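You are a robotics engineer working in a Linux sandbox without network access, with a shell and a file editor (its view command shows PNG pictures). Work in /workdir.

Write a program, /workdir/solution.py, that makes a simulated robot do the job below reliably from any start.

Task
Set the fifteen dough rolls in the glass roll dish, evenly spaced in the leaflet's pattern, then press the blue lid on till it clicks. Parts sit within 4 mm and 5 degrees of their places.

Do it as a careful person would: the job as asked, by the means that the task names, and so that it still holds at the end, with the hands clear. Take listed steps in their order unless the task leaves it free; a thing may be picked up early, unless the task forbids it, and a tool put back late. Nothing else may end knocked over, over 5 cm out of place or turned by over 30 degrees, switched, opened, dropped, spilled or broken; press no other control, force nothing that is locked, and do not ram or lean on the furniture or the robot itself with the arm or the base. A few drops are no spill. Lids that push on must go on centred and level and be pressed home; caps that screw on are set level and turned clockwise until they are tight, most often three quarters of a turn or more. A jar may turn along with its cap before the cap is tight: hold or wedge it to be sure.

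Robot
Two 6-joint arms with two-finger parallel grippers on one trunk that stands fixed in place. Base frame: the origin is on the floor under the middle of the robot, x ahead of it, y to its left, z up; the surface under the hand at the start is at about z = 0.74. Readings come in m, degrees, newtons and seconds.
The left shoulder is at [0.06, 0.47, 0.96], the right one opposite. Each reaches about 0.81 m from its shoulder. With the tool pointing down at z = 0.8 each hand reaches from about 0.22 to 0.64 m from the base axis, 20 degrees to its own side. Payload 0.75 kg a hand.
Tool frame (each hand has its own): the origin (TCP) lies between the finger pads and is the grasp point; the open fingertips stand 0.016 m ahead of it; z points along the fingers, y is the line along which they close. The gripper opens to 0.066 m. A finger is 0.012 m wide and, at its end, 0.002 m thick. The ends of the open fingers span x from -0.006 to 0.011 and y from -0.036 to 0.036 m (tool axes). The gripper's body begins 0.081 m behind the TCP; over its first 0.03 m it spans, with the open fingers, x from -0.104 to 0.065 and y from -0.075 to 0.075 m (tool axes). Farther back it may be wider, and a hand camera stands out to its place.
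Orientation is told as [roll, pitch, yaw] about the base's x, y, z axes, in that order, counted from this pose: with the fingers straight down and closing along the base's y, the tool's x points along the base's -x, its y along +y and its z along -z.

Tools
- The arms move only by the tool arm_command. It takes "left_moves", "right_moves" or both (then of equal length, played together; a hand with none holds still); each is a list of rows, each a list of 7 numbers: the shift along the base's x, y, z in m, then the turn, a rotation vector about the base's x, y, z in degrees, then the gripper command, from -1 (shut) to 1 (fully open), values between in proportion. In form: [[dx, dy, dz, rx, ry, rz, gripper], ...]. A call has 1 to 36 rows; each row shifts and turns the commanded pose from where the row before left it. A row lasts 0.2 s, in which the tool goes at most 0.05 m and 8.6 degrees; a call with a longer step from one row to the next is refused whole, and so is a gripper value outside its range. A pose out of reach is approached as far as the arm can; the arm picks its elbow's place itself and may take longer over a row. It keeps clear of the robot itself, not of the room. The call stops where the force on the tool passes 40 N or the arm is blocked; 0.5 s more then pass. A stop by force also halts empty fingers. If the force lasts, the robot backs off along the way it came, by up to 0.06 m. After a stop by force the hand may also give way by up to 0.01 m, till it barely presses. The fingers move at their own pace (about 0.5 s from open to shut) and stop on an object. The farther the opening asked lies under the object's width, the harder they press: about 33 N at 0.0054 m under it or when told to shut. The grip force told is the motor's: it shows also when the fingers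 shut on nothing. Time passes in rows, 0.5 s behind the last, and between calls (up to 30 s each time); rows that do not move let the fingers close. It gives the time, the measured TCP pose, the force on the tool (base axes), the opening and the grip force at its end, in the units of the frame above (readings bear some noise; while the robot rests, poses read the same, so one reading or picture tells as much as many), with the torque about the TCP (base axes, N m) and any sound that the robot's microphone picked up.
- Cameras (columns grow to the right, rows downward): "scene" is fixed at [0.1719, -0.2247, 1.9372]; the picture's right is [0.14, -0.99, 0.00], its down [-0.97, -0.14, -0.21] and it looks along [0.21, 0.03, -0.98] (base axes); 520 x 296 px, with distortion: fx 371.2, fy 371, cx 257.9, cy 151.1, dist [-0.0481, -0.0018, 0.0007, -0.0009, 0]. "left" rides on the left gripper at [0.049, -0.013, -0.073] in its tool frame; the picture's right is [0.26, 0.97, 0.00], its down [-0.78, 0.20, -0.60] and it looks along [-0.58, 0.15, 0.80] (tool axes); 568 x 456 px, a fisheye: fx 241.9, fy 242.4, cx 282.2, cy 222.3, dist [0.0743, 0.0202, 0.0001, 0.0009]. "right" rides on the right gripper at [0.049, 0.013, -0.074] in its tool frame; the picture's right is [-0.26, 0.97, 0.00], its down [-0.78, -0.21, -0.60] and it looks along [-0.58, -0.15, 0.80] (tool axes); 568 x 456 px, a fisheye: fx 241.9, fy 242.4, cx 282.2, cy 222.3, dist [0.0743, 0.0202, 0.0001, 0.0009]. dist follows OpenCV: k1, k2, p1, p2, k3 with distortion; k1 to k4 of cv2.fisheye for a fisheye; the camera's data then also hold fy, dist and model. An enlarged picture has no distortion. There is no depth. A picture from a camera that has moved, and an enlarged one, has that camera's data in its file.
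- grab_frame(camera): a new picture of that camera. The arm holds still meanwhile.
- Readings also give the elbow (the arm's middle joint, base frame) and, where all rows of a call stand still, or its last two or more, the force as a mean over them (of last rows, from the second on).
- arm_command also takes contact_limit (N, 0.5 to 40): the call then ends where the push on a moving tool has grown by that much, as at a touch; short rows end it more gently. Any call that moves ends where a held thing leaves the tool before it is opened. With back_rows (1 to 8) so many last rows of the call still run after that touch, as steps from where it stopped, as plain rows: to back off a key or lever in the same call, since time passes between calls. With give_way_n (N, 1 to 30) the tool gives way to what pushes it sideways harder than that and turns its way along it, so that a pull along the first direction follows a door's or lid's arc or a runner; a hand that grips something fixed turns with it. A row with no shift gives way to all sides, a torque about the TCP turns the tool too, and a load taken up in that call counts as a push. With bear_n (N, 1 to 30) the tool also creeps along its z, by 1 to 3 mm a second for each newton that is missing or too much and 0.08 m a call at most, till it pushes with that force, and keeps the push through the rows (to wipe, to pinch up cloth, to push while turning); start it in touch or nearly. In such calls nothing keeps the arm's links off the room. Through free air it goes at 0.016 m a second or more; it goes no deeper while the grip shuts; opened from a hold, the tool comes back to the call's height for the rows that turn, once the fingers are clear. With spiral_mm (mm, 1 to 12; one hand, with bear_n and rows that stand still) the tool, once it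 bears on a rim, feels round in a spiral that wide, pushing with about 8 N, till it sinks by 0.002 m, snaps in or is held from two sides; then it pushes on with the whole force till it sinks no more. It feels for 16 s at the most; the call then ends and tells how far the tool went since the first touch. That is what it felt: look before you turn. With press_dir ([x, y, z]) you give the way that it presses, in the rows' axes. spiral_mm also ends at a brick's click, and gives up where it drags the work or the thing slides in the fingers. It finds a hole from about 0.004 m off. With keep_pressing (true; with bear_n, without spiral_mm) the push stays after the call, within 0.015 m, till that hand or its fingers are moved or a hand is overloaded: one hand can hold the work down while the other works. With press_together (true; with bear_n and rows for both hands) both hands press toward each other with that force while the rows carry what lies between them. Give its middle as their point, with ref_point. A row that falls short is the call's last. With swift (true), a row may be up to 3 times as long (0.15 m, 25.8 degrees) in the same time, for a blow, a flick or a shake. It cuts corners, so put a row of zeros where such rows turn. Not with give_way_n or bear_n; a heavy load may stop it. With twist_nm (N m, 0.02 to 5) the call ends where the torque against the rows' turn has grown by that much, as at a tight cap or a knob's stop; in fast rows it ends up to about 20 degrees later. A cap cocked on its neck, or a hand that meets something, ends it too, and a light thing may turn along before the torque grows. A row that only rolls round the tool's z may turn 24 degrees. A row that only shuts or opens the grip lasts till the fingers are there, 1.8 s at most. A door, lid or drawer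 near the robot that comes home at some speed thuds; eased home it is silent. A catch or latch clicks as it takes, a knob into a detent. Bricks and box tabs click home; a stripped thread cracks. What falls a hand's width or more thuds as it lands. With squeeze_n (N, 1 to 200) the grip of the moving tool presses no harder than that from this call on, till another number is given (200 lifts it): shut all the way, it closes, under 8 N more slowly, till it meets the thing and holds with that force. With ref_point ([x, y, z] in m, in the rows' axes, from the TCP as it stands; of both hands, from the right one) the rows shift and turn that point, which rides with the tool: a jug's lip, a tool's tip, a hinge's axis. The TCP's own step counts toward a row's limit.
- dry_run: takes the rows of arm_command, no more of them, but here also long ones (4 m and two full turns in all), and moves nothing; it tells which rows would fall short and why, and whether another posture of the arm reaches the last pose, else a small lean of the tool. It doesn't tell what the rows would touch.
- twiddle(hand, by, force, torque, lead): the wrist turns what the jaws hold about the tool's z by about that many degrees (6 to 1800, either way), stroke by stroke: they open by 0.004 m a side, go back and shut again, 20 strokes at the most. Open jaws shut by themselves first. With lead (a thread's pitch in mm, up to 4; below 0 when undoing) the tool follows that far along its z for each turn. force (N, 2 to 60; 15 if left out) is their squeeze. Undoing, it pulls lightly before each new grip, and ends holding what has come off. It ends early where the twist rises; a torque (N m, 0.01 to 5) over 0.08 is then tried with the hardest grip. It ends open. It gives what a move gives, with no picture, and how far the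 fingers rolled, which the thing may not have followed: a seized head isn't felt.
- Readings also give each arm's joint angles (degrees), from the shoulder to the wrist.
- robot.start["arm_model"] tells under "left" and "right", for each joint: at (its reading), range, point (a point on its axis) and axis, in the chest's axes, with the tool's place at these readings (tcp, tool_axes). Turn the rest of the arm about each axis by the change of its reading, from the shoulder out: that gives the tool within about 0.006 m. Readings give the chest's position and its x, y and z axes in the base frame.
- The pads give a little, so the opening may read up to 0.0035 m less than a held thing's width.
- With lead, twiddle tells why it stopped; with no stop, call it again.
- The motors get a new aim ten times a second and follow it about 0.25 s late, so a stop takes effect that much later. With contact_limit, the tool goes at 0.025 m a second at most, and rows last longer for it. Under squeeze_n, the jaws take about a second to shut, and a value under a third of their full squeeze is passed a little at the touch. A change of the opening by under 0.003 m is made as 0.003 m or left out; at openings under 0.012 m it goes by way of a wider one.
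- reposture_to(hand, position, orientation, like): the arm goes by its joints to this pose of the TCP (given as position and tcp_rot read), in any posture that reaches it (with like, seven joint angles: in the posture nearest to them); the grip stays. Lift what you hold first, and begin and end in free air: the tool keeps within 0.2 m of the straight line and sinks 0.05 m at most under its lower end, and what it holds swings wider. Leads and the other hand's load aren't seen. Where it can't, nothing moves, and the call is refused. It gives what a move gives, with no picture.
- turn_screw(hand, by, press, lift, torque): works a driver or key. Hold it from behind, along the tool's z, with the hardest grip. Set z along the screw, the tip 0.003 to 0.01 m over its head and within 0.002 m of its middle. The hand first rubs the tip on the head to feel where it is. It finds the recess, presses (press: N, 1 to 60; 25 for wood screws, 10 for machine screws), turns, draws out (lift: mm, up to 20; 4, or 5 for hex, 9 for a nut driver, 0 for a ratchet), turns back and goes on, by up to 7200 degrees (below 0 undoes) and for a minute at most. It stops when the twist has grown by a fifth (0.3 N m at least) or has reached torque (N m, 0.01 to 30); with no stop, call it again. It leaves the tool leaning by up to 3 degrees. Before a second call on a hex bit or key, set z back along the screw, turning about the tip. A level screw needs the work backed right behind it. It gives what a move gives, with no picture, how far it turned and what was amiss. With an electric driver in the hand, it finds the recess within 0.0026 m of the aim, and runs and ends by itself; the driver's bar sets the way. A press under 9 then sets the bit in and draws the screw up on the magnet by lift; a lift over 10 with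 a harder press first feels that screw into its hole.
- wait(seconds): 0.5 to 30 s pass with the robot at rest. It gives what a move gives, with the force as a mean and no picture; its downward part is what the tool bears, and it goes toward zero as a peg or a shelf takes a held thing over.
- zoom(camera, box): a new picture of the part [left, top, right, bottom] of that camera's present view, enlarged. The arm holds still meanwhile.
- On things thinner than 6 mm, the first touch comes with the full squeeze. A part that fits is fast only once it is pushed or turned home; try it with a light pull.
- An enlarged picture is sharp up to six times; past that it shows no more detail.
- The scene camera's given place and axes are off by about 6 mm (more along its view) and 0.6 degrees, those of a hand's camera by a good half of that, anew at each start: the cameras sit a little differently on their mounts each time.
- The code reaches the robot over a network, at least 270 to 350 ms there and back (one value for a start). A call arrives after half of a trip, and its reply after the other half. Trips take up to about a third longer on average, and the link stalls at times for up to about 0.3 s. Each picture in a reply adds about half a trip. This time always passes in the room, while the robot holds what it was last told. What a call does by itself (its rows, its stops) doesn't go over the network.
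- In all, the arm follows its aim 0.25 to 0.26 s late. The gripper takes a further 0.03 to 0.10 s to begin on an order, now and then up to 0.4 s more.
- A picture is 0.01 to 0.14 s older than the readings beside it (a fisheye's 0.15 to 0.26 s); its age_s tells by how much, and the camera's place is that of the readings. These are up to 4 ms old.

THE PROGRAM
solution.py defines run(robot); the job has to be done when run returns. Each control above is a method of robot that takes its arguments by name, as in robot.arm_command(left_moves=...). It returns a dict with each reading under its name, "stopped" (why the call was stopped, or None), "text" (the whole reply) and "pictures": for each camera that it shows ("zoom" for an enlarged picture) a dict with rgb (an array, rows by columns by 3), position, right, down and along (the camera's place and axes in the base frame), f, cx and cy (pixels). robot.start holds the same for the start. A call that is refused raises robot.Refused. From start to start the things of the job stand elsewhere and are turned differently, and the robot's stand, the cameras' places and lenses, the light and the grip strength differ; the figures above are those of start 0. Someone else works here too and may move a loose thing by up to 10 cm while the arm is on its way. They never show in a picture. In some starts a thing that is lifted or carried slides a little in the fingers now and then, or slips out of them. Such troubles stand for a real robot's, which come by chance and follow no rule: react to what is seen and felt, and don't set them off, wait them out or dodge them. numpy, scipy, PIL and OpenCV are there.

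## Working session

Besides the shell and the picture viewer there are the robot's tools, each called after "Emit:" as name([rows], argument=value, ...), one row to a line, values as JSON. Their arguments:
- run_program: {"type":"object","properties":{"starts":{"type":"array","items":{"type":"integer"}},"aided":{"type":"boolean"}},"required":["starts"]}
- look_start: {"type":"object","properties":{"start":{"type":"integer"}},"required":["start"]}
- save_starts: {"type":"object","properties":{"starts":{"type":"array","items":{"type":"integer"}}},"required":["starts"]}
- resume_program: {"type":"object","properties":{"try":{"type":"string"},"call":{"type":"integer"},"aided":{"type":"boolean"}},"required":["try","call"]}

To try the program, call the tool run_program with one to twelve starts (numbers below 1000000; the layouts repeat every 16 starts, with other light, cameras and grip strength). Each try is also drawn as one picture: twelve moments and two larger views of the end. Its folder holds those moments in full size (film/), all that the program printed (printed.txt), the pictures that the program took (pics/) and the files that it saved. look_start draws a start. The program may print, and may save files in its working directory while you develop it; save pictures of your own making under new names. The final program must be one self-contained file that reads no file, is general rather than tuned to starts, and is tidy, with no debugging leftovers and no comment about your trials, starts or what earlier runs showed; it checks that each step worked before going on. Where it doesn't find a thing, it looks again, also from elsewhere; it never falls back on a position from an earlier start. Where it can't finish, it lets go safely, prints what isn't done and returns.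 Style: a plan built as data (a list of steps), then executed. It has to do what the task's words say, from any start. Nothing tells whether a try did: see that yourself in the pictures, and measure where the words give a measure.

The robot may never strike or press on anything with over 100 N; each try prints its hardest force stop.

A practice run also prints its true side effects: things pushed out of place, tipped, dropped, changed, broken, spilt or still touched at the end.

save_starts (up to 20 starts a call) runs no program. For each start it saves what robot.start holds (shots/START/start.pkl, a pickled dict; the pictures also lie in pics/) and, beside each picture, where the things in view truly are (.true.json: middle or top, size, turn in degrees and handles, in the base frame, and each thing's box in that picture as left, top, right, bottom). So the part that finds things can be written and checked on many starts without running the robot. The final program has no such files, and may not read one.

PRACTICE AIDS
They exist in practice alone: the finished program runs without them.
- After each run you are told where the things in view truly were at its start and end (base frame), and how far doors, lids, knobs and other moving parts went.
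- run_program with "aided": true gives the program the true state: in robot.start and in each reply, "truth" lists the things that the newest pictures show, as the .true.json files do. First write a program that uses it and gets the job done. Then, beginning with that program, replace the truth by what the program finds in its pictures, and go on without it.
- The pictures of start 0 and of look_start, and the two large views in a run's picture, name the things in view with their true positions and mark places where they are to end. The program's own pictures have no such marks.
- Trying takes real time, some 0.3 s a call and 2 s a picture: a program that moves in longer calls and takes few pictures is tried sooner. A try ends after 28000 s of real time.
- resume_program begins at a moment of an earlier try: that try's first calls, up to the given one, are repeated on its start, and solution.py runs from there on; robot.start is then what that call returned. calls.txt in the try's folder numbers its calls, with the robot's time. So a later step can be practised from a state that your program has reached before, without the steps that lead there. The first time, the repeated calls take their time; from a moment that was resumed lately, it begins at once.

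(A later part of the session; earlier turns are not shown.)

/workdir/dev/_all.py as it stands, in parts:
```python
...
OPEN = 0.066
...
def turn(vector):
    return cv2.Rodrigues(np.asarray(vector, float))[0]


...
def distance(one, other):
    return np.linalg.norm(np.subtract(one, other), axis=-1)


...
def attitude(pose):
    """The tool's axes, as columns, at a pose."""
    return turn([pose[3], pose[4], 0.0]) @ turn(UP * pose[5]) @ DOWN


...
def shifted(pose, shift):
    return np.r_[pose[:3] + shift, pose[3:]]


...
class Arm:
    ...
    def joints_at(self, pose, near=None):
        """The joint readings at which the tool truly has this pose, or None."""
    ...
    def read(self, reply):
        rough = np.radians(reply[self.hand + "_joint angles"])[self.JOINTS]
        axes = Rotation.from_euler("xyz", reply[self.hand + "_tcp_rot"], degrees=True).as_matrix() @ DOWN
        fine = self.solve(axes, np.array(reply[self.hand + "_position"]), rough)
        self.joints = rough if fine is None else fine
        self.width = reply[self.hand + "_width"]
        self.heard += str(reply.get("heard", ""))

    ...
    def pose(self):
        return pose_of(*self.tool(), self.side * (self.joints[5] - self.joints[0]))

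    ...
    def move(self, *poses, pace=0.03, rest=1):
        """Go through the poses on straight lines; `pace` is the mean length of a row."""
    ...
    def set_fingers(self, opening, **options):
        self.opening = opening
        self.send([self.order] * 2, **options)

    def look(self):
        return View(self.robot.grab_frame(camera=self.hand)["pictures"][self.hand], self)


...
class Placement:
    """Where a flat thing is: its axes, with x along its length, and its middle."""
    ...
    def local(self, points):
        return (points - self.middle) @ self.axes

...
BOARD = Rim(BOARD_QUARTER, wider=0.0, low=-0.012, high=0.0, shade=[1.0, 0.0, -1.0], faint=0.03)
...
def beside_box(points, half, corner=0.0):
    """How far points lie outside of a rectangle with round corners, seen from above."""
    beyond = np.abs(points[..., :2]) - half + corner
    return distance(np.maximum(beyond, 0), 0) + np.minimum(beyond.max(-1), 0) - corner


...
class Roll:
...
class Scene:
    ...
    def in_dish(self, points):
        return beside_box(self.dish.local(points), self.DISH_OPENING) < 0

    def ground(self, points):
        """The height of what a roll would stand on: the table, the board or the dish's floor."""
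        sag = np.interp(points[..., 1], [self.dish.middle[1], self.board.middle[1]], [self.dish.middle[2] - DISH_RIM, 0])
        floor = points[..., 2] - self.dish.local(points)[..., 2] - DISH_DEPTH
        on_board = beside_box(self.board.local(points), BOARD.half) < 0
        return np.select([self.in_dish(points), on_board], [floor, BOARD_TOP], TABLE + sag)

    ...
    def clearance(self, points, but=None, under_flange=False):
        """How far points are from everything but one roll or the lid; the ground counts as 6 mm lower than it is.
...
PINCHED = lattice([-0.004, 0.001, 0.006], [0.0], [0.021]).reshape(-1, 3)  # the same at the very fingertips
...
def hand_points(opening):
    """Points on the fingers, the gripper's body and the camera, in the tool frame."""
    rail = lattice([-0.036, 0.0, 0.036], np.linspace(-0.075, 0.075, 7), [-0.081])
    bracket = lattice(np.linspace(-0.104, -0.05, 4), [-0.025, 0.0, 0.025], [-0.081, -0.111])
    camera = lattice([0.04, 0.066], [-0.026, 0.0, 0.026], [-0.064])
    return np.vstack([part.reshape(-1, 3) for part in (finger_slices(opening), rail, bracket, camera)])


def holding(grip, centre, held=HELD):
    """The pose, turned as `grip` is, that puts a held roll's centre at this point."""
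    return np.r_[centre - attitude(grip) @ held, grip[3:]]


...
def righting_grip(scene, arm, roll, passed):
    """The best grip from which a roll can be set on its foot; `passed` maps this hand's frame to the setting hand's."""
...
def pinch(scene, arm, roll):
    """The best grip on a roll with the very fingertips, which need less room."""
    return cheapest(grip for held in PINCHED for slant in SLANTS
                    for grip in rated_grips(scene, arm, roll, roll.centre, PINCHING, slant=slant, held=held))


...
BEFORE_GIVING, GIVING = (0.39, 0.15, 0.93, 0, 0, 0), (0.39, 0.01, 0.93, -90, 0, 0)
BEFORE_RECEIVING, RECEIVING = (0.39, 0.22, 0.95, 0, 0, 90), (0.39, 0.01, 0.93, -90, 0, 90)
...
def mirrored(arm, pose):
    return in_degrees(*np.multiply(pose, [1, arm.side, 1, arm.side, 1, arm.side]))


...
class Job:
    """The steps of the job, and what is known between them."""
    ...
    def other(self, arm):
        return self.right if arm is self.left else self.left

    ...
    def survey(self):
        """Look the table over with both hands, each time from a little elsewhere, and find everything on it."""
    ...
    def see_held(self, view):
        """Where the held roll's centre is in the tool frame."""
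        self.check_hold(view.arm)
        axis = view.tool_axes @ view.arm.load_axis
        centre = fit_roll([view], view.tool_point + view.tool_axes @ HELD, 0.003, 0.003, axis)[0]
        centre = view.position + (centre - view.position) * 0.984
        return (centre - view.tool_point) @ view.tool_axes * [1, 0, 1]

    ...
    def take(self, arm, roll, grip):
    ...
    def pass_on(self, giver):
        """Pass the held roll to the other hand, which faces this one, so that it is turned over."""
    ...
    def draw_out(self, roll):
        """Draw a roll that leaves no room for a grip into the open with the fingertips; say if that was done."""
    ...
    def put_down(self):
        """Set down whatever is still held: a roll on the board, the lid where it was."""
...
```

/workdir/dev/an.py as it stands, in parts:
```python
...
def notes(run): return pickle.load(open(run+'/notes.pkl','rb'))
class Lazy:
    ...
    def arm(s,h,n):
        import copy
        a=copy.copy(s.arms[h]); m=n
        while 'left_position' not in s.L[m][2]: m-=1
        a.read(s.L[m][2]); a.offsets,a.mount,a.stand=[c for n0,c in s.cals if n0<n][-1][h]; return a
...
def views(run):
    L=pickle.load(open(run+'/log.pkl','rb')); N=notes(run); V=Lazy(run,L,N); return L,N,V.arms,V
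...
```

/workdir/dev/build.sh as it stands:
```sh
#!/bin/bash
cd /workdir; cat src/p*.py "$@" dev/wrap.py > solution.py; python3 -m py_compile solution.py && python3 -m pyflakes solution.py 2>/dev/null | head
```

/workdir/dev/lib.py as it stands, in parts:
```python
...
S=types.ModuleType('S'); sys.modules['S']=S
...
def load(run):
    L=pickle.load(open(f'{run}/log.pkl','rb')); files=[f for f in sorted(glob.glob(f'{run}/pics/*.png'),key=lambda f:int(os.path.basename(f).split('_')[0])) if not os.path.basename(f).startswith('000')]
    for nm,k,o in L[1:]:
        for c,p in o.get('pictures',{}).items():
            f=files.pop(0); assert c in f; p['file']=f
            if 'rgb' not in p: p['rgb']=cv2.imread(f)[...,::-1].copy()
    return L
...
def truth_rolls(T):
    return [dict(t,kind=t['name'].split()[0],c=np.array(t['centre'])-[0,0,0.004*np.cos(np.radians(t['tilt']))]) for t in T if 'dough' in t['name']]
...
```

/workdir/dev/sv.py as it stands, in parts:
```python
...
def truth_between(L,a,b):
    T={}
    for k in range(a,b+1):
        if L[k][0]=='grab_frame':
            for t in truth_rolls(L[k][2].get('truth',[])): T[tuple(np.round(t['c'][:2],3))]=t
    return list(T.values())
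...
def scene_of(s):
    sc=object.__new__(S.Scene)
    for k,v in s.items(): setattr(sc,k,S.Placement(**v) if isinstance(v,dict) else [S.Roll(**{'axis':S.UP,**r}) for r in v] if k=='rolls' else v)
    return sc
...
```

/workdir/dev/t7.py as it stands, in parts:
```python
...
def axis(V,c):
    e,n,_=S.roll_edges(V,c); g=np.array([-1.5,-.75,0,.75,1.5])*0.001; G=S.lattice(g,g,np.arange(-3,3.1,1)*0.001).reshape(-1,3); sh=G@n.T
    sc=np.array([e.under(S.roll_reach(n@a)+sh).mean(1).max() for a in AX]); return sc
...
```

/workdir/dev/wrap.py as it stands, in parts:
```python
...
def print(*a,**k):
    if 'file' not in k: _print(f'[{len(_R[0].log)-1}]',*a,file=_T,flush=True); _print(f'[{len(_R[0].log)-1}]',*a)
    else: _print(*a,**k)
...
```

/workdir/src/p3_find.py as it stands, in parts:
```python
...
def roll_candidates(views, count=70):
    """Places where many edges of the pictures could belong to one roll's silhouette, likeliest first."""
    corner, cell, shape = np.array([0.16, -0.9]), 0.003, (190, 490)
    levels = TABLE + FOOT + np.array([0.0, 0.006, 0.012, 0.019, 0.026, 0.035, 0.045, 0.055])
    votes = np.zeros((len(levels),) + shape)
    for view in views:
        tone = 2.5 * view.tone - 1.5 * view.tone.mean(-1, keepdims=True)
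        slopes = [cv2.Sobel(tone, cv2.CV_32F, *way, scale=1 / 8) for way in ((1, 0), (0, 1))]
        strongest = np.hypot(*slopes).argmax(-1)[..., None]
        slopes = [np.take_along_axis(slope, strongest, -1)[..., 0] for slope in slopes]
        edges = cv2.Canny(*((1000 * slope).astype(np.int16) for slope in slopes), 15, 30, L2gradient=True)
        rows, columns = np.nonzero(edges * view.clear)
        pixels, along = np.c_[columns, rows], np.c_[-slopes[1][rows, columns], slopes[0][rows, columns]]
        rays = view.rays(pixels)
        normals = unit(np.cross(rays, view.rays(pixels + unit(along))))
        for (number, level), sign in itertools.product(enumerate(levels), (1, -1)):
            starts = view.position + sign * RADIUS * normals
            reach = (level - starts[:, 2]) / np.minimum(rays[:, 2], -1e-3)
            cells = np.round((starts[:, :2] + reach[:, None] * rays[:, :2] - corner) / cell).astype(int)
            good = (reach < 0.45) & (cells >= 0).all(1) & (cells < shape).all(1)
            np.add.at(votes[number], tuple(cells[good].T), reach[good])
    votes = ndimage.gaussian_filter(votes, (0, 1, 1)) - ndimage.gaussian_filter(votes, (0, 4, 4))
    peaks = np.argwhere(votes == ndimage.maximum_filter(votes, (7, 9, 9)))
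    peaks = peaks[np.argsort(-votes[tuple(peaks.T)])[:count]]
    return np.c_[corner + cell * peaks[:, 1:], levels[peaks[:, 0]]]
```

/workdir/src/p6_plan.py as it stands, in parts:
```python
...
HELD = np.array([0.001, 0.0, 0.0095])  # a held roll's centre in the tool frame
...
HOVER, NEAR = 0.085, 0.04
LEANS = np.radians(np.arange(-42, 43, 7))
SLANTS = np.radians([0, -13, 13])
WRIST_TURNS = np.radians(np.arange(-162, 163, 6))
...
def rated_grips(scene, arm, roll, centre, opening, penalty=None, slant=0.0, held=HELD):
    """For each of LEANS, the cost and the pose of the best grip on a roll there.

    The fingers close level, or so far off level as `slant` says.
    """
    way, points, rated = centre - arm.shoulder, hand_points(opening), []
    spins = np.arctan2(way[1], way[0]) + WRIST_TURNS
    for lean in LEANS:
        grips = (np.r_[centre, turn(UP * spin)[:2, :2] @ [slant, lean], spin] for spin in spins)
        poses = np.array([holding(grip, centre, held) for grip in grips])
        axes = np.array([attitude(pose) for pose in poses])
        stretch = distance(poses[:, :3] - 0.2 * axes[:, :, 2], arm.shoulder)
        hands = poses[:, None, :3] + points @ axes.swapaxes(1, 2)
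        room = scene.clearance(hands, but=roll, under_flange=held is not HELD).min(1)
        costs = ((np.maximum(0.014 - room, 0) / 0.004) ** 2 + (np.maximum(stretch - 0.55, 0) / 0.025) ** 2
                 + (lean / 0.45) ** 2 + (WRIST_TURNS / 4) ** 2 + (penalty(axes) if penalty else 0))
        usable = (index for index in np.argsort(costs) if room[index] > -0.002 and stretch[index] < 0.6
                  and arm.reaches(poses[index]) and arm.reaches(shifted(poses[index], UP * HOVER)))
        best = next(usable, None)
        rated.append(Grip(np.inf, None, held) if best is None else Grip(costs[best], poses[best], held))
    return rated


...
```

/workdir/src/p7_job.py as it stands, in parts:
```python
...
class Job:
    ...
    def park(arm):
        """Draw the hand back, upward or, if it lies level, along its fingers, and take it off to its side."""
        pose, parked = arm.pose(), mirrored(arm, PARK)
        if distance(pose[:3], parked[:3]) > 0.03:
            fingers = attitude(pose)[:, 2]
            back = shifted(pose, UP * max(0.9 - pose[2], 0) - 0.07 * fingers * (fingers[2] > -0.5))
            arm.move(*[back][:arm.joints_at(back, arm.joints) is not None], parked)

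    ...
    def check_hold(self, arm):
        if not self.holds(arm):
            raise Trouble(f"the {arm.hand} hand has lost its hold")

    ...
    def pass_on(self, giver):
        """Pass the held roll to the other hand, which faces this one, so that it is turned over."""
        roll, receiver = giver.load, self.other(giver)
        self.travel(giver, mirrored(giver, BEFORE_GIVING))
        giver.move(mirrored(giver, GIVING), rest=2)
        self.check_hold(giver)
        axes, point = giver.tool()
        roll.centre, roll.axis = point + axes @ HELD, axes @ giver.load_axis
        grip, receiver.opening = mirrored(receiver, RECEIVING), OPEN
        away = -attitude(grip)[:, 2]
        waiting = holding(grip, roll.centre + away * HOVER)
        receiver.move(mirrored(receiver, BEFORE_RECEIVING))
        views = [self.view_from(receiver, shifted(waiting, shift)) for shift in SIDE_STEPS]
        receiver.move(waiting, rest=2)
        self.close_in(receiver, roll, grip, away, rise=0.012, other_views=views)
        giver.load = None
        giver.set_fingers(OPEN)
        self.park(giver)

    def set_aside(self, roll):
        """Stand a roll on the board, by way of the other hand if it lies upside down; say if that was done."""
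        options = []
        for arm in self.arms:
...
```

```bash
cd /workdir; cat > dev/tele.py <<'E'
# all jumps of rolls (or other things) in aided runs that the robot did not cause
import sys; sys.path.insert(0,'dev')
from sv import *
for run in sys.argv[1:]:
    try: L=pickle.load(open(run+'/log.pkl','rb')); N=notes(run)
    except Exception: continue
    for n in N:
        if n['name']=='see_roll' and 'trouble' in n:
            c=n['args'][1]['centre']; sv_=[m for m in N if m['name']=='survey' and 'trouble' not in m and m['n0']<n['n0']][-1]
            T0=truth_between(L,sv_['n0'],sv_['n1']); T1=truth_rolls(L[n['n0']][2].get('truth',[]))
            new=[t for t in T1 if min(S.distance(t['c'],u['c']) for u in T0)>0.01 and t['c'][2]<0.8 and not scene_of(sv_['scene']).in_dish(t['c'])]
            b=sv_['scene']['board']; B=S.Placement(**b)
            print(run[5:],n['n0'],n['args'][1]['kind'],c.round(3),'->',[(t['c'].round(3),t['tilt'],'beside board %.0f'%(1000*S.beside_box(B.local(t['c']),S.BOARD.half))) for t in new if S.distance(t['c'],c)<0.12])
E
timeout 550 python3 dev/tele.py runs/00[7-9]* runs/01[0-7]* 2>&1 | tail -50
```

```text
009_start14 74 rye [0.245 0.278 0.766] -> []
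010_start14 2153 poppy [0.27  0.115 0.766] -> [(array([0.297, 0.123, 0.766]), 0, 'beside board -44')]
010_start5 743 white [0.285 0.055 0.766] -> [(array([0.349, 0.085, 0.766]), 0, 'beside board -58')]
010_start5 798 rye [0.436 0.196 0.76 ] -> []
010_start5 916 rye [0.46  0.133 0.766] -> []
010_start5 991 rye [0.437 0.11  0.766] -> []
010_start5 1046 rye [0.437 0.11  0.762] -> []
010_start5 1101 rye [0.436 0.196 0.76 ] -> []
010_start5 1156 rye [0.436 0.196 0.761] -> []
010_start5 1538 rye [0.437 0.111 0.762] -> []
011_start62 724 poppy [0.264 0.111 0.766] -> []
012_start48 160 poppy [0.434 0.072 0.766] -> []
012_start55 124 white [0.426 0.007 0.766] -> [(array([0.497, 0.036, 0.766]), 0, 'beside board -57')]
012_start58 76 poppy [0.313 0.052 0.766] -> []
012_start59 77 white [ 0.53  -0.137  0.753] -> [(array([ 0.486, -0.162,  0.754]), 0, 'beside board 142')]
012_start61 181 white [0.382 0.071 0.766] -> [(array([0.296, 0.065, 0.766]), 0, 'beside board -39')]
013_start80 114 rye [0.247 0.099 0.766] -> [(array([0.268, 0.04 , 0.766]), 0, 'beside board -73')]
013_start83 478 rye [0.278 0.159 0.766] -> [(array([0.284, 0.083, 0.766]), 0, 'beside board -81')]
013_start86 146 white [0.29  0.08  0.766] -> [(array([0.264, 0.016, 0.766]), 0, 'beside board -63')]
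013_start86 929 rye [0.315 0.019 0.774] -> []
013_start87 475 poppy [ 0.296 -0.248  0.758] -> []
013_start87 603 poppy [0.259 0.025 0.766] -> [(array([0.266, 0.025, 0.766]), 0, 'beside board -48')]
013_start93 164 poppy [ 0.537 -0.102  0.753] -> [(array([ 0.475, -0.115,  0.754]), 0, 'beside board 140')]
013_start93 509 poppy [0.326 0.057 0.766] -> [(array([0.321, 0.053, 0.766]), 0, 'beside board -28')]
013_start93 563 poppy [0.323 0.052 0.766] -> []
013_start93 1044 poppy [0.285 0.051 0.766] -> []
015_start95 629 poppy [0.275 0.066 0.766] -> [(array([0.314, 0.011, 0.762]), 121, 'beside board 17')]
016_start101 205 white [ 0.621 -0.199  0.754] -> [(array([ 0.571, -0.222,  0.754]), 0, 'beside board 247')]
016_start102 292 white [0.301 0.029 0.766] -> [(array([0.363, 0.028, 0.766]), 0, 'beside board -104')]
016_start104 101 white [ 0.236 -0.008  0.766] -> [(array([0.326, 0.004, 0.766]), 0, 'beside board -97')]
016_start105 144 white [0.241 0.194 0.766] -> [(array([0.275, 0.114, 0.766]), 0, 'beside board -34')]
016_start107 203 poppy [0.317 0.087 0.766] -> [(array([0.39 , 0.057, 0.766]), 0, 'beside board -80')]
016_start110 159 white [0.256 0.107 0.766] -> [(array([0.321, 0.128, 0.766]), 0, 'beside board -49')]
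016_start111 477 white [0.608 0.093 0.754] -> [(array([0.598, 0.039, 0.754]), 0, 'beside board 32')]
016_start97 328 poppy [0.274 0.071 0.766] -> [(array([0.248, 0.136, 0.766]), 0, 'beside board -73')]
017_start110 58 poppy [0.621 0.186 0.764] -> [(array([0.676, 0.134, 0.754]), 0, 'beside board 119')]
017_start14 58 poppy [0.621 0.184 0.763] -> [(array([0.718, 0.157, 0.754]), 0, 'beside board 162')]
```

```bash
cd /workdir; cat dev/lib.py | head -40; cat > dev/far.py <<'E'
import sys; sys.path.insert(0,'dev')
from sv import *
run=sys.argv[1]; L,N,arms,V=views(run); n=[n for n in N if n['name']=='survey' and 'trouble' not in n][0]; sc=scene_of(n['scene'])
A=[V.arm(h,n['n1']) for h in('left','right')]; print('leaflet',sc.leaflet.middle,'limits',np.degrees(A[0].limits).round().tolist())
print('     '+' '.join('%5.2f'%y for y in np.arange(-.3,.31,.06)))
for x in np.arange(.6,.77,.03):
    row=[]
    for y in np.arange(-.3,.31,.06):
        c=np.array([x,y,0.]); c[2]=sc.ground(c)+S.FOOT; r=S.Roll('white',c,S.UP); sc.rolls=[r]
        if sc.clearance(c+S.UP*.01,but=r)<0.02: row.append('  ###'); continue
        g=min(S.righting_grip(sc,a,r,np.eye(3)).cost for a in A)
        row.append('%5.0f'%g if np.isfinite(g) else '    p' if any(np.isfinite(S.pinch(sc,a,r).cost) for a in A) else '    -')
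    print('%.2f '%x+' '.join(row),flush=True)
E
timeout 550 python3 dev/far.py runs/017_start14
```

```text
import glob,pickle,sys,types,os
import numpy as np,cv2
np.set_printoptions(precision=4,suppress=True,linewidth=200)
S=types.ModuleType('S'); sys.modules['S']=S
exec(compile(''.join(open(f).read() for f in sorted(glob.glob('/workdir/src/p*.py'))),'/workdir/dev/_all.py','exec'),S.__dict__)
open('/workdir/dev/_all.py','w').write(''.join(open(f).read() for f in sorted(glob.glob('/workdir/src/p*.py'))))
def load(run):
    L=pickle.load(open(f'{run}/log.pkl','rb')); files=[f for f in sorted(glob.glob(f'{run}/pics/*.png'),key=lambda f:int(os.path.basename(f).split('_')[0])) if not os.path.basename(f).startswith('000')]
    for nm,k,o in L[1:]:
        for c,p in o.get('pictures',{}).items():
            f=files.pop(0); assert c in f; p['file']=f
            if 'rgb' not in p: p['rgb']=cv2.imread(f)[...,::-1].copy()
    return L
def replay(L):
    rb=types.SimpleNamespace(start=L[0][2]); arms={h:S.Arm(rb,h) for h in('left','right')}; V=[]
    for n,(nm,k,o) in enumerate(L):
        if 'left_position' in o:
            for a in arms.values(): a.read(o)
        for c,p in o.get('pictures',{}).items():
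            if c in arms and n: v=S.View(p,arms[c]); v.tag=nm; v.file=p['file']; v.n=n; v.truth=o.get('truth'); V.append(v)
    return arms,V
def show(name,im): cv2.imwrite(f'/workdir/view/{name}.png',im[...,::-1] if im.ndim==3 else im)
def tile(ims,cols):
    ims=list(ims)+[ims[0]*0]*(-len(ims)%cols); return np.vstack([np.hstack(ims[k:k+cols]) for k in range(0,len(ims),cols)])
def settled(run,n=20,force=False):
    L=load(run); arms,V=replay(L); f=f'{run}/cal.pkl'
    if force or not os.path.exists(f):
        np.save(f'{run}/points.npy',S.calibrate(list(arms.values()),V[:n])); pickle.dump({h:(a.offsets,a.mount,a.stand) for h,a in arms.items()},open(f,'wb'))
    for h,(o,m,st) in pickle.load(open(f,'rb')).items(): arms[h].offsets,arms[h].mount,arms[h].stand=o,m,st
    for v in V: v.settle()
    return L,arms,V
def ortho(v,c,yaw,z,hx,hy,res):
    a,b=np.meshgrid(np.arange(-hx,hx,res),np.arange(hy,-hy,-res)); cs,sn=np.cos(np.radians(yaw)),np.sin(np.radians(yaw))
    X=np.stack([c[0]+a*cs-b*sn,c[1]+a*sn+b*cs,a*0+z],-1); uv=v.project(X).astype(np.float32)
    return cv2.remap(v.rgb,uv[...,0],uv[...,1],cv2.INTER_CUBIC)
def tri(vs,pxs):
    A=np.zeros((3,3));b=np.zeros(3)
    for v,p in zip(vs,pxs):
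        d=v.rays(np.array(p,float)); M=np.eye(3)-np.outer(d,d); A+=M; b+=M@v.position
    return np.linalg.solve(A,b)
leaflet [ 0.7098 -0.1368  0.8832] limits [[-175.0, 175.0], [-104.0, 70.0], [2.0, 178.0], [-175.0, 175.0], [-105.0, 126.0], [-175.0, 175.0]]
     -0.30 -0.24 -0.18 -0.12 -0.06  0.00  0.06  0.12  0.18  0.24  0.30
0.60     1     1     1     2     4    14     4     2     1     0     0
0.63   ###   ###   ###   ###   ###   ###     6     3     1     1     1
0.66   ###   ###   ###   ###   ###   ###     p     5     3     2     1
0.69   ###   ###   ###   ###   ###   ###     -     p     5     3     2
0.72   ###   ###   ###   ###   ###   ###     -     -     p     5     4
0.75   ###   ###   ###   ###   ###   ###     -     -     -     p     8
```

```bash
cd /workdir; python3 - <<'E'
import json,glob,numpy as np
for s in range(16):
    f=glob.glob(f'shots/{s}/pics/*scene*.true.json')+glob.glob(f'shots/{s}/*scene*.true.json')
    T=json.load(open(f[0]))
    if s==0: print(str(T)[:600])
    T=T if isinstance(T,list) else T.get('things',T)
    out=[]
    for t in T:
        p=t.get('middle') or t.get('top')
        if 'roll' in t['name'] and 'dish' not in t['name'] and 'lid' not in t['name'] and p[0]>0.5: out.append(np.round(p,3).tolist())
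    print(s,out)
E
```

```text
{'time_s': 0.0, 'things': [{'name': 'glass roll dish', 'centre': [0.353, -0.263, 0.767], 'size': [0.394, 0.238, 0.055], 'yaw': -91.0, 'tilt': 0, 'foot_top_z': [0.74, 0.795], 'box': [215, 128, 343, 217]}, {'name': 'rye dough roll', 'centre': [0.462, 0.161, 0.77], 'size': [0.044, 0.044, 0.036], 'yaw': 60.0, 'tilt': 0, 'foot_top_z': [0.752, 0.788], 'box': [148, 115, 162, 128]}, {'name': 'white dough roll', 'centre': [0.258, -0.015, 0.77], 'size': [0.044, 0.044, 0.036], 'yaw': 129.0, 'tilt': 0, 'foot_top_z': [0.752, 0.788], 'box': [190, 183, 203, 198]}, {'name': 'poppy seed dough roll', 'centre': Traceback (most recent call last):
  File "<stdin>", line 10, in <module>
TypeError: 'NoneType' object is not subscriptable
```

```bash
cd /workdir; python3 - <<'E'
import re
def sub(f,a,b):
    s=open(f).read(); assert s.count(a)==1,(f,a,s.count(a)); open(f,'w').write(s.replace(a,b))
sub('src/p7_job.py','''        giver.load = None
        giver.set_fingers(OPEN)
        self.park(giver)
''','''        giver.load = None
        giver.set_fingers(giver.width + 0.008)  # the roll still rests on a finger while the receiver centres it
        receiver.set_fingers(0.0)
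        giver.set_fingers(OPEN)
        self.park(giver)
        self.check_hold(receiver)
''')
sub('src/p3_find.py','(190, 490)','(200, 490)')
sub('src/p6_plan.py','''LEANS = np.radians(np.arange(-42, 43, 7))
''','''LEANS, PINCH_LEANS = np.radians(np.arange(-42, 43, 7)), np.radians(np.arange(-49, 50, 7))
''')
sub('src/p6_plan.py','''    """For each of LEANS, the cost''','''    """For each lean, the cost''')
sub('src/p6_plan.py','''    spins = np.arctan2(way[1], way[0]) + WRIST_TURNS
    for lean in LEANS:
''','''    spins, pinching = np.arctan2(way[1], way[0]) + WRIST_TURNS, held is not HELD
    for lean in PINCH_LEANS if pinching else LEANS:
''')
sub('src/p6_plan.py','under_flange=held is not HELD','under_flange=pinching')
E
timeout 550 python3 dev/far.py runs/017_start14; cat dev/rs.py
```

```text
leaflet [ 0.7098 -0.1368  0.8832] limits [[-175.0, 175.0], [-104.0, 70.0], [2.0, 178.0], [-175.0, 175.0], [-105.0, 126.0], [-175.0, 175.0]]
     -0.30 -0.24 -0.18 -0.12 -0.06  0.00  0.06  0.12  0.18  0.24  0.30
0.60     1     1     1     2     4    14     4     2     1     0     0
0.63   ###   ###   ###   ###   ###   ###     6     3     1     1     1
0.66   ###   ###   ###   ###   ###   ###     p     5     3     2     1
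0.69   ###   ###   ###   ###   ###   ###     -     p     5     3     2
0.72   ###   ###   ###   ###   ###   ###     -     -     p     5     4
0.75   ###   ###   ###   ###   ###   ###     -     -     -     p     8
# redo find_rolls on the logged surveys with the present source
import sys; sys.path.insert(0,'dev')
from sv import *
for run in sys.argv[1:]:
    L,N,arms,V=views(run); good=0; allerr=[]
    for n in [n for n in N if n['name']=='survey' and 'trouble' not in n][:4]:
        T=truth_between(L,n['n0'],n['n1']); sc=scene_of(n['scene']); old=compare(sc,T)[0]; sc.find_rolls(V.between(n['n0'],n['n1'])); out,errs=compare(sc,T); allerr+=errs
        if out or old: print(run[5:],n['n0'],len(T),len(sc.rolls),'NEW','; '.join(out),'| OLD','; '.join(old))
        else: good+=1
    print(run,'clean',good,'rms %.1f'%(1000*np.sqrt(np.mean(np.square(allerr)))),flush=True)
```

```bash
cd /workdir; cat > dev/far2.py <<'E'
import sys; sys.path.insert(0,'dev')
from sv import *
run=sys.argv[1]; L,N,arms,V=views(run); n=[n for n in N if n['name']=='survey' and 'trouble' not in n][0]; sc=scene_of(n['scene'])
a=V.arm('left',n['n1']); print(a.shoulder,np.degrees(a.offsets))
for xy in (.676,.134),(.70,.15),(.718,.157),(.72,.14),(.72,.12):
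    c=np.r_[xy,0.]; c[2]=sc.ground(c)+S.FOOT; r=S.Roll('white',c,S.UP); sc.rolls=[r]
    g=S.pinch(sc,a,r); print(xy,S.distance(c[:2],a.shoulder[:2]).round(3),S.righting_grip(sc,a,r,np.eye(3)).cost,g.cost,None if g.pose is None else (np.degrees(S.distance(g.pose[3:5],0)).round(),np.degrees(a.joints_at(g.pose)).round()))
    way=c-a.shoulder; spin=np.arctan2(way[1],way[0])
    for lean in -42,-49,-53:
        p=S.holding(np.r_[c,S.turn(S.UP*spin)[:2,:2]@[0,np.radians(lean)],spin],c,S.PINCHED[1]); j=a.joints_at(p); j2=a.joints_at(S.shifted(p,S.UP*.085))
        print('    ',lean,S.distance(p[:3]-.2*S.attitude(p)[:,2],a.shoulder).round(3),None if j is None else np.degrees(j).round(),None if j2 is None else np.degrees(j2).round(),sc.clearance(p[:3]+S.hand_points(.049)@S.attitude(p).T,but=r).min().round(3))
E
timeout 550 python3 dev/far2.py runs/017_start14
```

```text
[0.0599 0.4699 0.96  ] [ 0.144   0.4322 -0.7473 -0.7334  4.1423  1.3354]
(0.676, 0.134) 0.702 5.7251443443816346 2.551688928773909 (np.float64(37.0), array([ 30.,  62.,  51., -12.,  27.,  -3.]))
     -42 0.556 [29. 60. 59.  0. 16. -1.] [29. 51. 58.  0. 25. -1.] 0.019
     -49 0.539 [29. 58. 66. -0.  3. -0.] [29. 48. 67.  0. 12. -1.] 0.018
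     -53 0.531 [ 29.  58.  69. -29.  -4.  29.] [29. 48. 71. -0.  4. -1.] 0.015
(0.7, 0.15) 0.716 14.173882197338159 3.54509783232675 (np.float64(37.0), array([26., 65., 46.,  4., 28., 14.]))
     -42 0.57 [26. 63. 51.  0. 20. -1.] [26. 54. 51.  0. 28. -1.] 0.019
     -49 0.553 [26. 61. 60.  0.  6. -1.] [26. 51. 61.  0. 15. -1.] 0.018
     -53 0.544 [26. 60. 64. -1. -1.  1.] [26. 50. 66.  0.  7. -1.] 0.018
(0.718, 0.157) 0.729 inf 4.470978726236331 (np.float64(42.0), array([ 22.,  67.,  43.,  20.,  26., -30.]))
     -42 0.583 [25. 67. 43.  0. 24. -1.] [25. 59. 43.  0. 33. -1.] 0.019
     -49 0.566 [25. 64. 54.  0. 10. -1.] [25. 54. 55.  0. 18. -1.] 0.018
     -53 0.557 [25. 63. 58. -0.  2. -0.] [25. 53. 60.  0. 10. -1.] 0.018
(0.72, 0.14) 0.738 inf inf None
     -42 0.592 [26. 70. 36.  0. 28. -1.] [26. 62. 36.  0. 36. -1.] 0.019
     -49 0.575 [26. 66. 48.  0. 12. -1.] [26. 57. 50.  0. 20. -1.] 0.018
     -53 0.567 [26. 65. 53. -0.  5. -1.] [26. 55. 56.  0. 12. -1.] 0.018
(0.72, 0.12) 0.747 inf inf None
     -42 0.601 [28. 76. 25.  1. 33. -1.] [28. 68. 25.  1. 42. -1.] 0.019
     -49 0.584 [28. 69. 43.  0. 16. -1.] [28. 60. 44.  0. 23. -1.] 0.018
     -53 0.576 [28. 68. 48.  0.  8. -1.] [28. 58. 51.  0. 15. -1.] 0.018
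```

```bash
cd /workdir; python3 - <<'E'
def sub(f,a,b):
    s=open(f).read(); assert s.count(a)==1,(f,a,s.count(a)); open(f,'w').write(s.replace(a,b))
sub('src/p6_plan.py','''LEANS, PINCH_LEANS = np.radians(np.arange(-42, 43, 7)), np.radians(np.arange(-49, 50, 7))
''','''LEANS = np.radians(np.arange(-42, 43, 7))
''')
sub('src/p6_plan.py','''    """For each lean, the cost''','''    """For each of LEANS, the cost''')
sub('src/p6_plan.py','''    spins, pinching = np.arctan2(way[1], way[0]) + WRIST_TURNS, held is not HELD
    for lean in PINCH_LEANS if pinching else LEANS:
''','''    spins = np.arctan2(way[1], way[0]) + WRIST_TURNS
    for lean in LEANS:
''')
sub('src/p6_plan.py','under_flange=pinching','under_flange=held is not HELD')
E
diff -r src dev/src_bak3 | head -90
cat > dev/hand.py <<'E'

# ---- development only: fetch one poppy roll (wherever it goes), pass it to and fro, then stop
def run(robot):
    job=Job(robot); job.survey(); arm=job.left
    passed=attitude(mirrored(job.right,RECEIVING)).T@attitude(mirrored(arm,GIVING))
    for _ in range(8):
        sc=job.scene; roll=min((r for r in sc.rolls if r.kind=='poppy'),key=lambda r:(r.centre[0]<0.6,r.axis[2]>0,-r.centre[1]))
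        print(len(sc.rolls),'rolls; target',roll.centre.round(3))
        try:
            grip=righting_grip(sc,arm,roll,passed if roll.axis[2]<0.3 else np.eye(3)).pose
            if grip is None: print('draw out',job.draw_out(roll)); continue
            job.take(arm,roll,grip); break
        except Trouble as t: print(t); job.put_down(); job.survey()
    for k in range(8):
        if k: arm.move(mirrored(arm,BEFORE_RECEIVING))
        job.pass_on(arm); arm=job.other(arm)
        print('held',(1000*job.see_held(arm.look())).round(1),'width',arm.width,'axis',arm.load_axis.round(2))
E
dev/build.sh dev/hand.py
```

```text
diff -r src/p2_view.py dev/src_bak3/p2_view.py
102d101
<     points = points[distance(points, middle) < 0.22]
diff -r src/p3_find.py dev/src_bak3/p3_find.py
101c101
<     corner, cell, shape = np.array([0.16, -0.9]), 0.003, (200, 490)
---
>     corner, cell, shape = np.array([0.16, -0.9]), 0.003, (190, 490)
diff -r src/p7_job.py dev/src_bak3/p7_job.py
13d12
< SIDE_STEPS = [(0.09, 0.0, 0.0), (-0.07, 0.0, 0.0)]  # for the receiving hand to judge how far off a roll is
70,74c69
<     def view_from(arm, pose):
<         arm.move(pose, rest=2)
<         return arm.look()
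< 
<     def views_from(self, arm, poses):
---
>     def views_from(arm, poses):
76c71,75
<         return [self.view_from(arm, pose) for pose in poses if arm.reaches(pose)]
---
>         views = []
>         for pose in filter(arm.reaches, poses):
>             arm.move(pose, rest=2)
>             views.append(arm.look())
>         return views
99,107c98,103
<     def see_dish(self, view, goal):
<         """Say where a goal in the dish is now. If this view leaves a doubt, look from all sides and come back."""
<         scene, before, back = self.scene, self.scene.dish, self.right.pose()
<         if DISH.fit([view], before, search=0.003)[1] < 0.25:
<             inside = [roll for roll in scene.rolls if scene.in_dish(roll.centre)]
<             self.travel(self.right, around(before, OVER_DISH)[0])
<             self.look_over_dish(scene)
<             for roll in inside:
<                 roll.centre = scene.dish.world(before.local(roll.centre))
---
>     def see_dish(self, view):
>         """Make sure that the dish is where it was; if this view leaves a doubt, look from all sides and come back."""
>         if DISH.fit([view], self.scene.dish, search=0.003)[1] < 0.25:
>             back = self.right.pose()
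>             self.travel(self.right, around(self.scene.dish, OVER_DISH)[0])
>             self.look_over_dish(self.scene)
109d104
<         return scene.dish.world(before.local(goal))
187c182
<             goal = self.see_dish(view, goal)
---
>             self.see_dish(view)
225c220
<         views = [self.view_from(receiver, shifted(waiting, shift)) for shift in SIDE_STEPS]
---
>         views = self.views_from(receiver, [shifted(waiting, [x, 0.0, 0.0]) for x in (0.07, -0.07)])
229,230d223
<         giver.set_fingers(giver.width + 0.008)  # the roll still rests on a finger while the receiver centres it
<         receiver.set_fingers(0.0)
233d225
<         self.check_hold(receiver)
```

Emit:
run_program(starts=[5,101,53,14,110], aided=true)

```text
start 5: the program ran to its end; ended at 584 s after 236 calls; force stops 0; side effects: roll poppy8 is still touched; picture: runs/018_start5/film.png
truly, at the start (base frame, m): glass roll dish middle [0.408, -0.213, 0.767], turned -89.0 degrees; rye dough roll middle [0.386, 0.31, 0.758], turned 16.0 degrees; white dough roll middle [0.284, 0.066, 0.77], turned -41.0 degrees; poppy seed dough roll middle [0.602, -0.097, 0.758], turned -142.0 degrees; white dough roll middle [0.427, 0.214, 0.77], turned 59.0 degrees; rye dough roll middle [0.286, 0.213, 0.77], turned 109.0 degrees; white dough roll middle [0.621, -0.201, 0.758], turned 32.0 degrees; poppy seed dough roll middle [0.355, 0.135, 0.77], turned -151.0 degrees; rye dough roll middle [0.424, 0.138, 0.77], turned -101.0 degrees; poppy seed dough roll middle [0.625, 0.129, 0.763], turned -119.0 degrees; white dough roll middle [0.379, 0.059, 0.77], turned 78.0 degrees; rye dough roll middle [0.453, 0.285, 0.758], turned -3.0 degrees; white dough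 roll middle [0.644, 0.208, 0.758], turned 5.0 degrees; poppy seed dough roll middle [0.319, 0.283, 0.758], turned -83.0 degrees; white dough roll middle [0.486, 0.036, 0.77], turned -109.0 degrees; rye dough roll middle [0.574, 0.322, 0.758], turned 5.0 degrees
truly, at the end (base frame, m): glass roll dish middle [0.408, -0.213, 0.767], turned -89.0 degrees; rye dough roll middle [0.386, 0.31, 0.758], turned 16.0 degrees; white dough roll middle [0.284, 0.066, 0.77], turned -41.0 degrees; poppy seed dough roll middle [0.602, -0.097, 0.758], turned -142.0 degrees; rye dough roll middle [0.286, 0.213, 0.77], turned 109.0 degrees; white dough roll middle [0.621, -0.201, 0.758], turned 32.0 degrees; poppy seed dough roll middle [0.355, 0.135, 0.77], turned -151.0 degrees; rye dough roll middle [0.424, 0.138, 0.77], turned -101.0 degrees; poppy seed dough roll middle [0.39, 0.0, 0.924], turned -3.0 degrees; white dough roll middle [0.379, 0.059, 0.77], turned 78.0 degrees; rye dough roll middle [0.453, 0.285, 0.758], turned -3.0 degrees; white dough roll middle [0.644, 0.208, 0.758], turned 5.0 degrees; poppy seed dough roll middle [0.319, 0.283, 0.758], turned -83.0 degrees; white dough roll middle [0.486, 0.036, 0.77], turned -109.0 degrees; rye dough roll middle [0.574, 0.322, 0.758], turned 5.0 degrees; roll dish lid middle [0.477, -0.572, 0.766], turned 0.0 degrees
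[53] 15 rolls; target [0.62  0.129 0.761]
[86] held [ 3.8 -0.   9.8] width 0.0369 axis [0.09 0.74 0.67]
[106] held [2.  0.  8.9] width 0.0365 axis [ 0.73  0.08 -0.67]
[130] held [-1. -0.  7.] width 0.0365 axis [-0.09 -0.73  0.68]
[151] held [ 2.2 -0.   7.2] width 0.0363 axis [-0.73 -0.09 -0.67]
[173] held [ 1.4 -0.   9.3] width 0.0367 axis [0.1  0.74 0.67]
[194] held [ 0.7 -0.   7.7] width 0.037 axis [ 0.74  0.09 -0.67]
[215] held [2.2 0.  8.8] width 0.0405 axis [-0.09 -0.74  0.67]
[236] held [ 0.8 -0.   6.3] width 0.0353 axis [-0.75 -0.09 -0.66]
calls 237 cpu 15s

start 101: the program ran to its end; ended at 558 s after 221 calls; force stops 0; side effects: roll poppy8 is still touched; picture: runs/018_start101/film.png
truly, at the start (base frame, m): glass roll dish middle [0.408, -0.213, 0.767], turned -89.0 degrees; rye dough roll middle [0.386, 0.31, 0.758], turned 16.0 degrees; white dough roll middle [0.284, 0.066, 0.77], turned -41.0 degrees; poppy seed dough roll middle [0.602, -0.097, 0.758], turned -142.0 degrees; white dough roll middle [0.427, 0.214, 0.77], turned 59.0 degrees; rye dough roll middle [0.286, 0.213, 0.77], turned 109.0 degrees; white dough roll middle [0.621, -0.201, 0.758], turned 32.0 degrees; poppy seed dough roll middle [0.355, 0.135, 0.77], turned -151.0 degrees; rye dough roll middle [0.424, 0.138, 0.77], turned -101.0 degrees; poppy seed dough roll middle [0.625, 0.129, 0.763], turned -119.0 degrees; white dough roll middle [0.379, 0.06, 0.77], turned 78.0 degrees; rye dough roll middle [0.453, 0.285, 0.758], turned -3.0 degrees; white dough roll middle [0.644, 0.208, 0.758], turned 5.0 degrees; poppy seed dough roll middle [0.319, 0.283, 0.758], turned -83.0 degrees; white dough roll middle [0.486, 0.036, 0.77], turned -109.0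 degrees; rye dough roll middle [0.574, 0.322, 0.758], turned 5.0 degrees
truly, at the end (base frame, m): glass roll dish middle [0.408, -0.213, 0.767], turned -89.0 degrees; rye dough roll middle [0.386, 0.31, 0.758], turned 16.0 degrees; white dough roll middle [0.284, 0.066, 0.77], turned -41.0 degrees; poppy seed dough roll middle [0.602, -0.097, 0.758], turned -142.0 degrees; rye dough roll middle [0.286, 0.213, 0.77], turned 109.0 degrees; white dough roll middle [0.621, -0.201, 0.758], turned 32.0 degrees; poppy seed dough roll middle [0.355, 0.135, 0.77], turned -151.0 degrees; poppy seed dough roll middle [0.397, 0.001, 0.928], turned -2.0 degrees; white dough roll middle [0.379, 0.06, 0.77], turned 78.0 degrees; white dough roll middle [0.644, 0.208, 0.758], turned 5.0 degrees; poppy seed dough roll middle [0.319, 0.283, 0.758], turned -83.0 degrees; white dough roll middle [0.486, 0.036, 0.77], turned -109.0 degrees; rye dough roll middle [0.574, 0.322, 0.758], turned 5.0 degrees; roll dish lid middle [0.477, -0.572, 0.766], turned 0.0 degrees; floured roll board middle [0.425, 0.137, 0.746], turned -91.0 degrees
[53] 15 rolls; target [0.622 0.13  0.761]
[80] held [ 2.4 -0.   8.7] width 0.0366 axis [-0.02  0.7   0.71]
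[100] held [ 0.8  0.  10. ] width 0.0376 axis [ 0.71 -0.02 -0.7 ]
[120] held [ 0.4 -0.   7.7] width 0.0363 axis [ 0.02 -0.71  0.7 ]
[142] held [3.4 0.  7.7] width 0.0383 axis [-0.71  0.02 -0.7 ]
[162] held [ 1.2 -0.   7.8] width 0.0376 axis [-0.02  0.71  0.7 ]
[183] held [ 1.8  0.  10.2] width 0.0403 axis [ 0.72 -0.02 -0.69]
[202] held [ 0.3 -0.   7.7] width 0.036 axis [ 0.01 -0.72  0.7 ]
[221] held [ 1.9 -0.   7.7] width 0.0356 axis [-0.71 -0.01 -0.71]
calls 222 cpu 15s

start 53: the program ran to its end; ended at 554 s after 224 calls; force stops 0; side effects: roll poppy8 is still touched; picture: runs/018_start53/film.png
truly, at the start (base frame, m): glass roll dish middle [0.408, -0.213, 0.767], turned -89.0 degrees; rye dough roll middle [0.386, 0.31, 0.758], turned 16.0 degrees; white dough roll middle [0.284, 0.066, 0.77], turned -41.0 degrees; poppy seed dough roll middle [0.602, -0.097, 0.758], turned -142.0 degrees; white dough roll middle [0.427, 0.214, 0.77], turned 59.0 degrees; rye dough roll middle [0.286, 0.213, 0.77], turned 109.0 degrees; white dough roll middle [0.621, -0.201, 0.758], turned 32.0 degrees; poppy seed dough roll middle [0.355, 0.135, 0.77], turned -151.0 degrees; rye dough roll middle [0.424, 0.138, 0.77], turned -101.0 degrees; poppy seed dough roll middle [0.625, 0.129, 0.763], turned -119.0 degrees; white dough roll middle [0.379, 0.06, 0.77], turned 78.0 degrees; rye dough roll middle [0.453, 0.285, 0.758], turned -3.0 degrees; white dough roll middle [0.644, 0.208, 0.758], turned 5.0 degrees; poppy seed dough roll middle [0.319, 0.283, 0.758], turned -83.0 degrees; white dough roll middle [0.486, 0.036, 0.77], turned -109.0 degrees; rye dough roll middle [0.574, 0.322, 0.758], turned 5.0 degrees
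truly, at the end (base frame, m): glass roll dish middle [0.408, -0.213, 0.767], turned -89.0 degrees; rye dough roll middle [0.386, 0.31, 0.758], turned 16.0 degrees; white dough roll middle [0.284, 0.066, 0.77], turned -41.0 degrees; poppy seed dough roll middle [0.602, -0.097, 0.758], turned -142.0 degrees; rye dough roll middle [0.286, 0.213, 0.77], turned 109.0 degrees; white dough roll middle [0.621, -0.201, 0.758], turned 32.0 degrees; poppy seed dough roll middle [0.355, 0.135, 0.77], turned -151.0 degrees; rye dough roll middle [0.424, 0.138, 0.77], turned -101.0 degrees; poppy seed dough roll middle [0.392, 0.002, 0.931], turned -1.0 degrees; white dough roll middle [0.379, 0.06, 0.77], turned 78.0 degrees; rye dough roll middle [0.453, 0.285, 0.758], turned -3.0 degrees; white dough roll middle [0.644, 0.208, 0.758], turned 5.0 degrees; poppy seed dough roll middle [0.319, 0.283, 0.758], turned -83.0 degrees; white dough roll middle [0.486, 0.036, 0.77], turned -109.0 degrees; rye dough roll middle [0.574, 0.322, 0.758], turned 5.0 degrees; roll dish lid middle [0.477, -0.572, 0.766], turned 0.0 degrees
[53] 15 rolls; target [0.621 0.132 0.761]
[84] held [ 0.9 -0.   8.7] width 0.038 axis [0.1  0.71 0.7 ]
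[104] held [0.7 0.  8.5] width 0.0369 axis [ 0.71  0.1  -0.69]
[123] held [ 1.7 -0.   8. ] width 0.038 axis [-0.11 -0.71  0.69]
[143] held [1.  0.  5.9] width 0.0372 axis [-0.7  -0.12 -0.7 ]
[163] held [ 1.1 -0.   8.6] width 0.0395 axis [0.13 0.71 0.7 ]
[183] held [-0.2  0.   7.1] width 0.0372 axis [ 0.71  0.13 -0.69]
[204] held [ 1.5 -0.   8.3] width 0.0365 axis [-0.14 -0.71  0.69]
[224] held [2.3 0.  6.8] width 0.0388 axis [-0.7  -0.14 -0.7 ]
calls 225 cpu 15s

start 14: the program ran to its end; ended at 559 s after 226 calls; force stops 0; side effects: roll poppy8 is still touched; picture: runs/018_start14/film.png
truly, at the start (base frame, m): glass roll dish middle [0.361, -0.153, 0.767], turned -86.0 degrees; rye dough roll middle [0.294, 0.204, 0.77], turned 155.0 degrees; white dough roll middle [0.245, 0.118, 0.77], turned -40.0 degrees; poppy seed dough roll middle [0.536, 0.041, 0.758], turned 102.0 degrees; white dough roll middle [0.612, 0.299, 0.758], turned 31.0 degrees; rye dough roll middle [0.287, 0.347, 0.758], turned 55.0 degrees; white dough roll middle [0.456, 0.119, 0.77], turned 160.0 degrees; poppy seed dough roll middle [0.339, 0.108, 0.77], turned -70.0 degrees; rye dough roll middle [0.51, 0.364, 0.758], turned -169.0 degrees; poppy seed dough roll middle [0.631, 0.182, 0.758], turned 143.0 degrees; white dough roll middle [0.373, 0.27, 0.77], turned 169.0 degrees; rye dough roll middle [0.255, 0.277, 0.77], turned -75.0 degrees; white dough roll middle [0.523, 0.294, 0.77], turned -123.0 degrees; poppy seed dough roll middle [0.361, 0.342, 0.758], turned 116.0 degrees; white dough roll middle [0.623, 0.115, 0.758], turned -112.0 degrees; rye dough roll middle [0.407, 0.195, 0.77], turned 53.0 degrees
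truly, at the end (base frame, m): glass roll dish middle [0.361, -0.153, 0.767], turned -86.0 degrees; rye dough roll middle [0.294, 0.204, 0.77], turned 155.0 degrees; white dough roll middle [0.245, 0.118, 0.77], turned -40.0 degrees; poppy seed dough roll middle [0.536, 0.041, 0.758], turned 102.0 degrees; white dough roll middle [0.612, 0.299, 0.758], turned 31.0 degrees; rye dough roll middle [0.287, 0.347, 0.758], turned 55.0 degrees; white dough roll middle [0.456, 0.119, 0.77], turned 160.0 degrees; poppy seed dough roll middle [0.339, 0.108, 0.77], turned -70.0 degrees; rye dough roll middle [0.51, 0.364, 0.758], turned -169.0 degrees; poppy seed dough roll middle [0.401, -0.007, 0.926], turned 18.0 degrees; white dough roll middle [0.373, 0.27, 0.77], turned 169.0 degrees; rye dough roll middle [0.255, 0.277, 0.77], turned -75.0 degrees; white dough roll middle [0.523, 0.294, 0.77], turned -123.0 degrees; poppy seed dough roll middle [0.361, 0.342, 0.758], turned 116.0 degrees; white dough roll middle [0.623, 0.115, 0.758], turned -112.0 degrees; rye dough roll middle [0.407, 0.195, 0.77], turned 53.0 degrees
[53] 15 rolls; target [0.622 0.183 0.762]
[80] held [-1.9  0.   6.6] width 0.037 axis [ 0.17 -0.15 -0.97]
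[104] held [-1.3  0.   7.5] width 0.0375 axis [-0.15  0.16  0.98]
[124] held [1.7 0.  7.6] width 0.0377 axis [-0.18  0.16 -0.97]
[144] held [-0.   0.   9.1] width 0.0382 axis [ 0.15 -0.18  0.97]
[164] held [0.1 0.  7.8] width 0.0361 axis [ 0.17 -0.14 -0.98]
[185] held [-0.7  0.   8.2] width 0.0365 axis [-0.15  0.18  0.97]
[205] held [-0.   0.   7.3] width 0.0398 axis [-0.19  0.15 -0.97]
[226] held [-2.1 -0.   6. ] width 0.037 axis [ 0.15 -0.18  0.97]
calls 227 cpu 15s

start 110: the program ran to its end; ended at 565 s after 228 calls; force stops 0; side effects: roll poppy8 is still touched; picture: runs/018_start110/film.png
truly, at the start (base frame, m): glass roll dish middle [0.361, -0.153, 0.767], turned -86.0 degrees; rye dough roll middle [0.294, 0.204, 0.77], turned 155.0 degrees; white dough roll middle [0.245, 0.118, 0.77], turned -40.0 degrees; poppy seed dough roll middle [0.536, 0.041, 0.758], turned 102.0 degrees; white dough roll middle [0.612, 0.299, 0.758], turned 31.0 degrees; rye dough roll middle [0.287, 0.347, 0.758], turned 55.0 degrees; white dough roll middle [0.456, 0.119, 0.77], turned 160.0 degrees; poppy seed dough roll middle [0.339, 0.108, 0.77], turned -70.0 degrees; rye dough roll middle [0.51, 0.364, 0.758], turned -169.0 degrees; poppy seed dough roll middle [0.631, 0.182, 0.758], turned 143.0 degrees; white dough roll middle [0.373, 0.27, 0.77], turned 169.0 degrees; rye dough roll middle [0.255, 0.277, 0.77], turned -75.0 degrees; white dough roll middle [0.523, 0.294, 0.77], turned -123.0 degrees; poppy seed dough roll middle [0.361, 0.342, 0.758], turned 116.0 degrees; white dough roll middle [0.623, 0.115, 0.758], turned -112.0 degrees; rye dough roll middle [0.407, 0.195, 0.77], turned 53.0 degrees
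truly, at the end (base frame, m): glass roll dish middle [0.361, -0.153, 0.767], turned -86.0 degrees; rye dough roll middle [0.294, 0.204, 0.77], turned 155.0 degrees; white dough roll middle [0.245, 0.118, 0.77], turned -40.0 degrees; poppy seed dough roll middle [0.536, 0.041, 0.758], turned 102.0 degrees; white dough roll middle [0.612, 0.299, 0.758], turned 31.0 degrees; rye dough roll middle [0.287, 0.347, 0.758], turned 55.0 degrees; poppy seed dough roll middle [0.339, 0.108, 0.77], turned -70.0 degrees; rye dough roll middle [0.51, 0.364, 0.758], turned -169.0 degrees; poppy seed dough roll middle [0.399, -0.009, 0.924], turned 19.0 degrees; white dough roll middle [0.373, 0.27, 0.77], turned 169.0 degrees; rye dough roll middle [0.255, 0.277, 0.77], turned -75.0 degrees; white dough roll middle [0.523, 0.294, 0.77], turned -123.0 degrees; poppy seed dough roll middle [0.361, 0.342, 0.758], turned 116.0 degrees; white dough roll middle [0.623, 0.115, 0.758], turned -112.0 degrees; rye dough roll middle [0.407, 0.195, 0.77], turned 53.0 degrees; roll dish lid middle [0.389, -0.514, 0.766], turned -2.0 degrees
[53] 15 rolls; target [0.622 0.185 0.764]
[85] held [-1.6  0.   7.3] width 0.0382 axis [ 0.15 -0.11 -0.98]
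[105] held [-0.4  0.   7.8] width 0.0374 axis [-0.1   0.15  0.98]
[125] held [0.5 0.  8.1] width 0.037 axis [-0.15  0.11 -0.98]
[145] held [0. 0. 9.] width 0.0401 axis [ 0.12 -0.13  0.98]
[165] held [-1.7  0.   7.4] width 0.0388 axis [ 0.14 -0.13 -0.98]
[189] held [-0.9  0.   7.8] width 0.0378 axis [-0.12  0.15  0.98]
[209] held [1.  0.  8.2] width 0.037 axis [-0.14  0.12 -0.98]
[228] held [-0.6  0.   8.3] width 0.0361 axis [ 0.14 -0.14  0.98]
calls 229 cpu 15s
```

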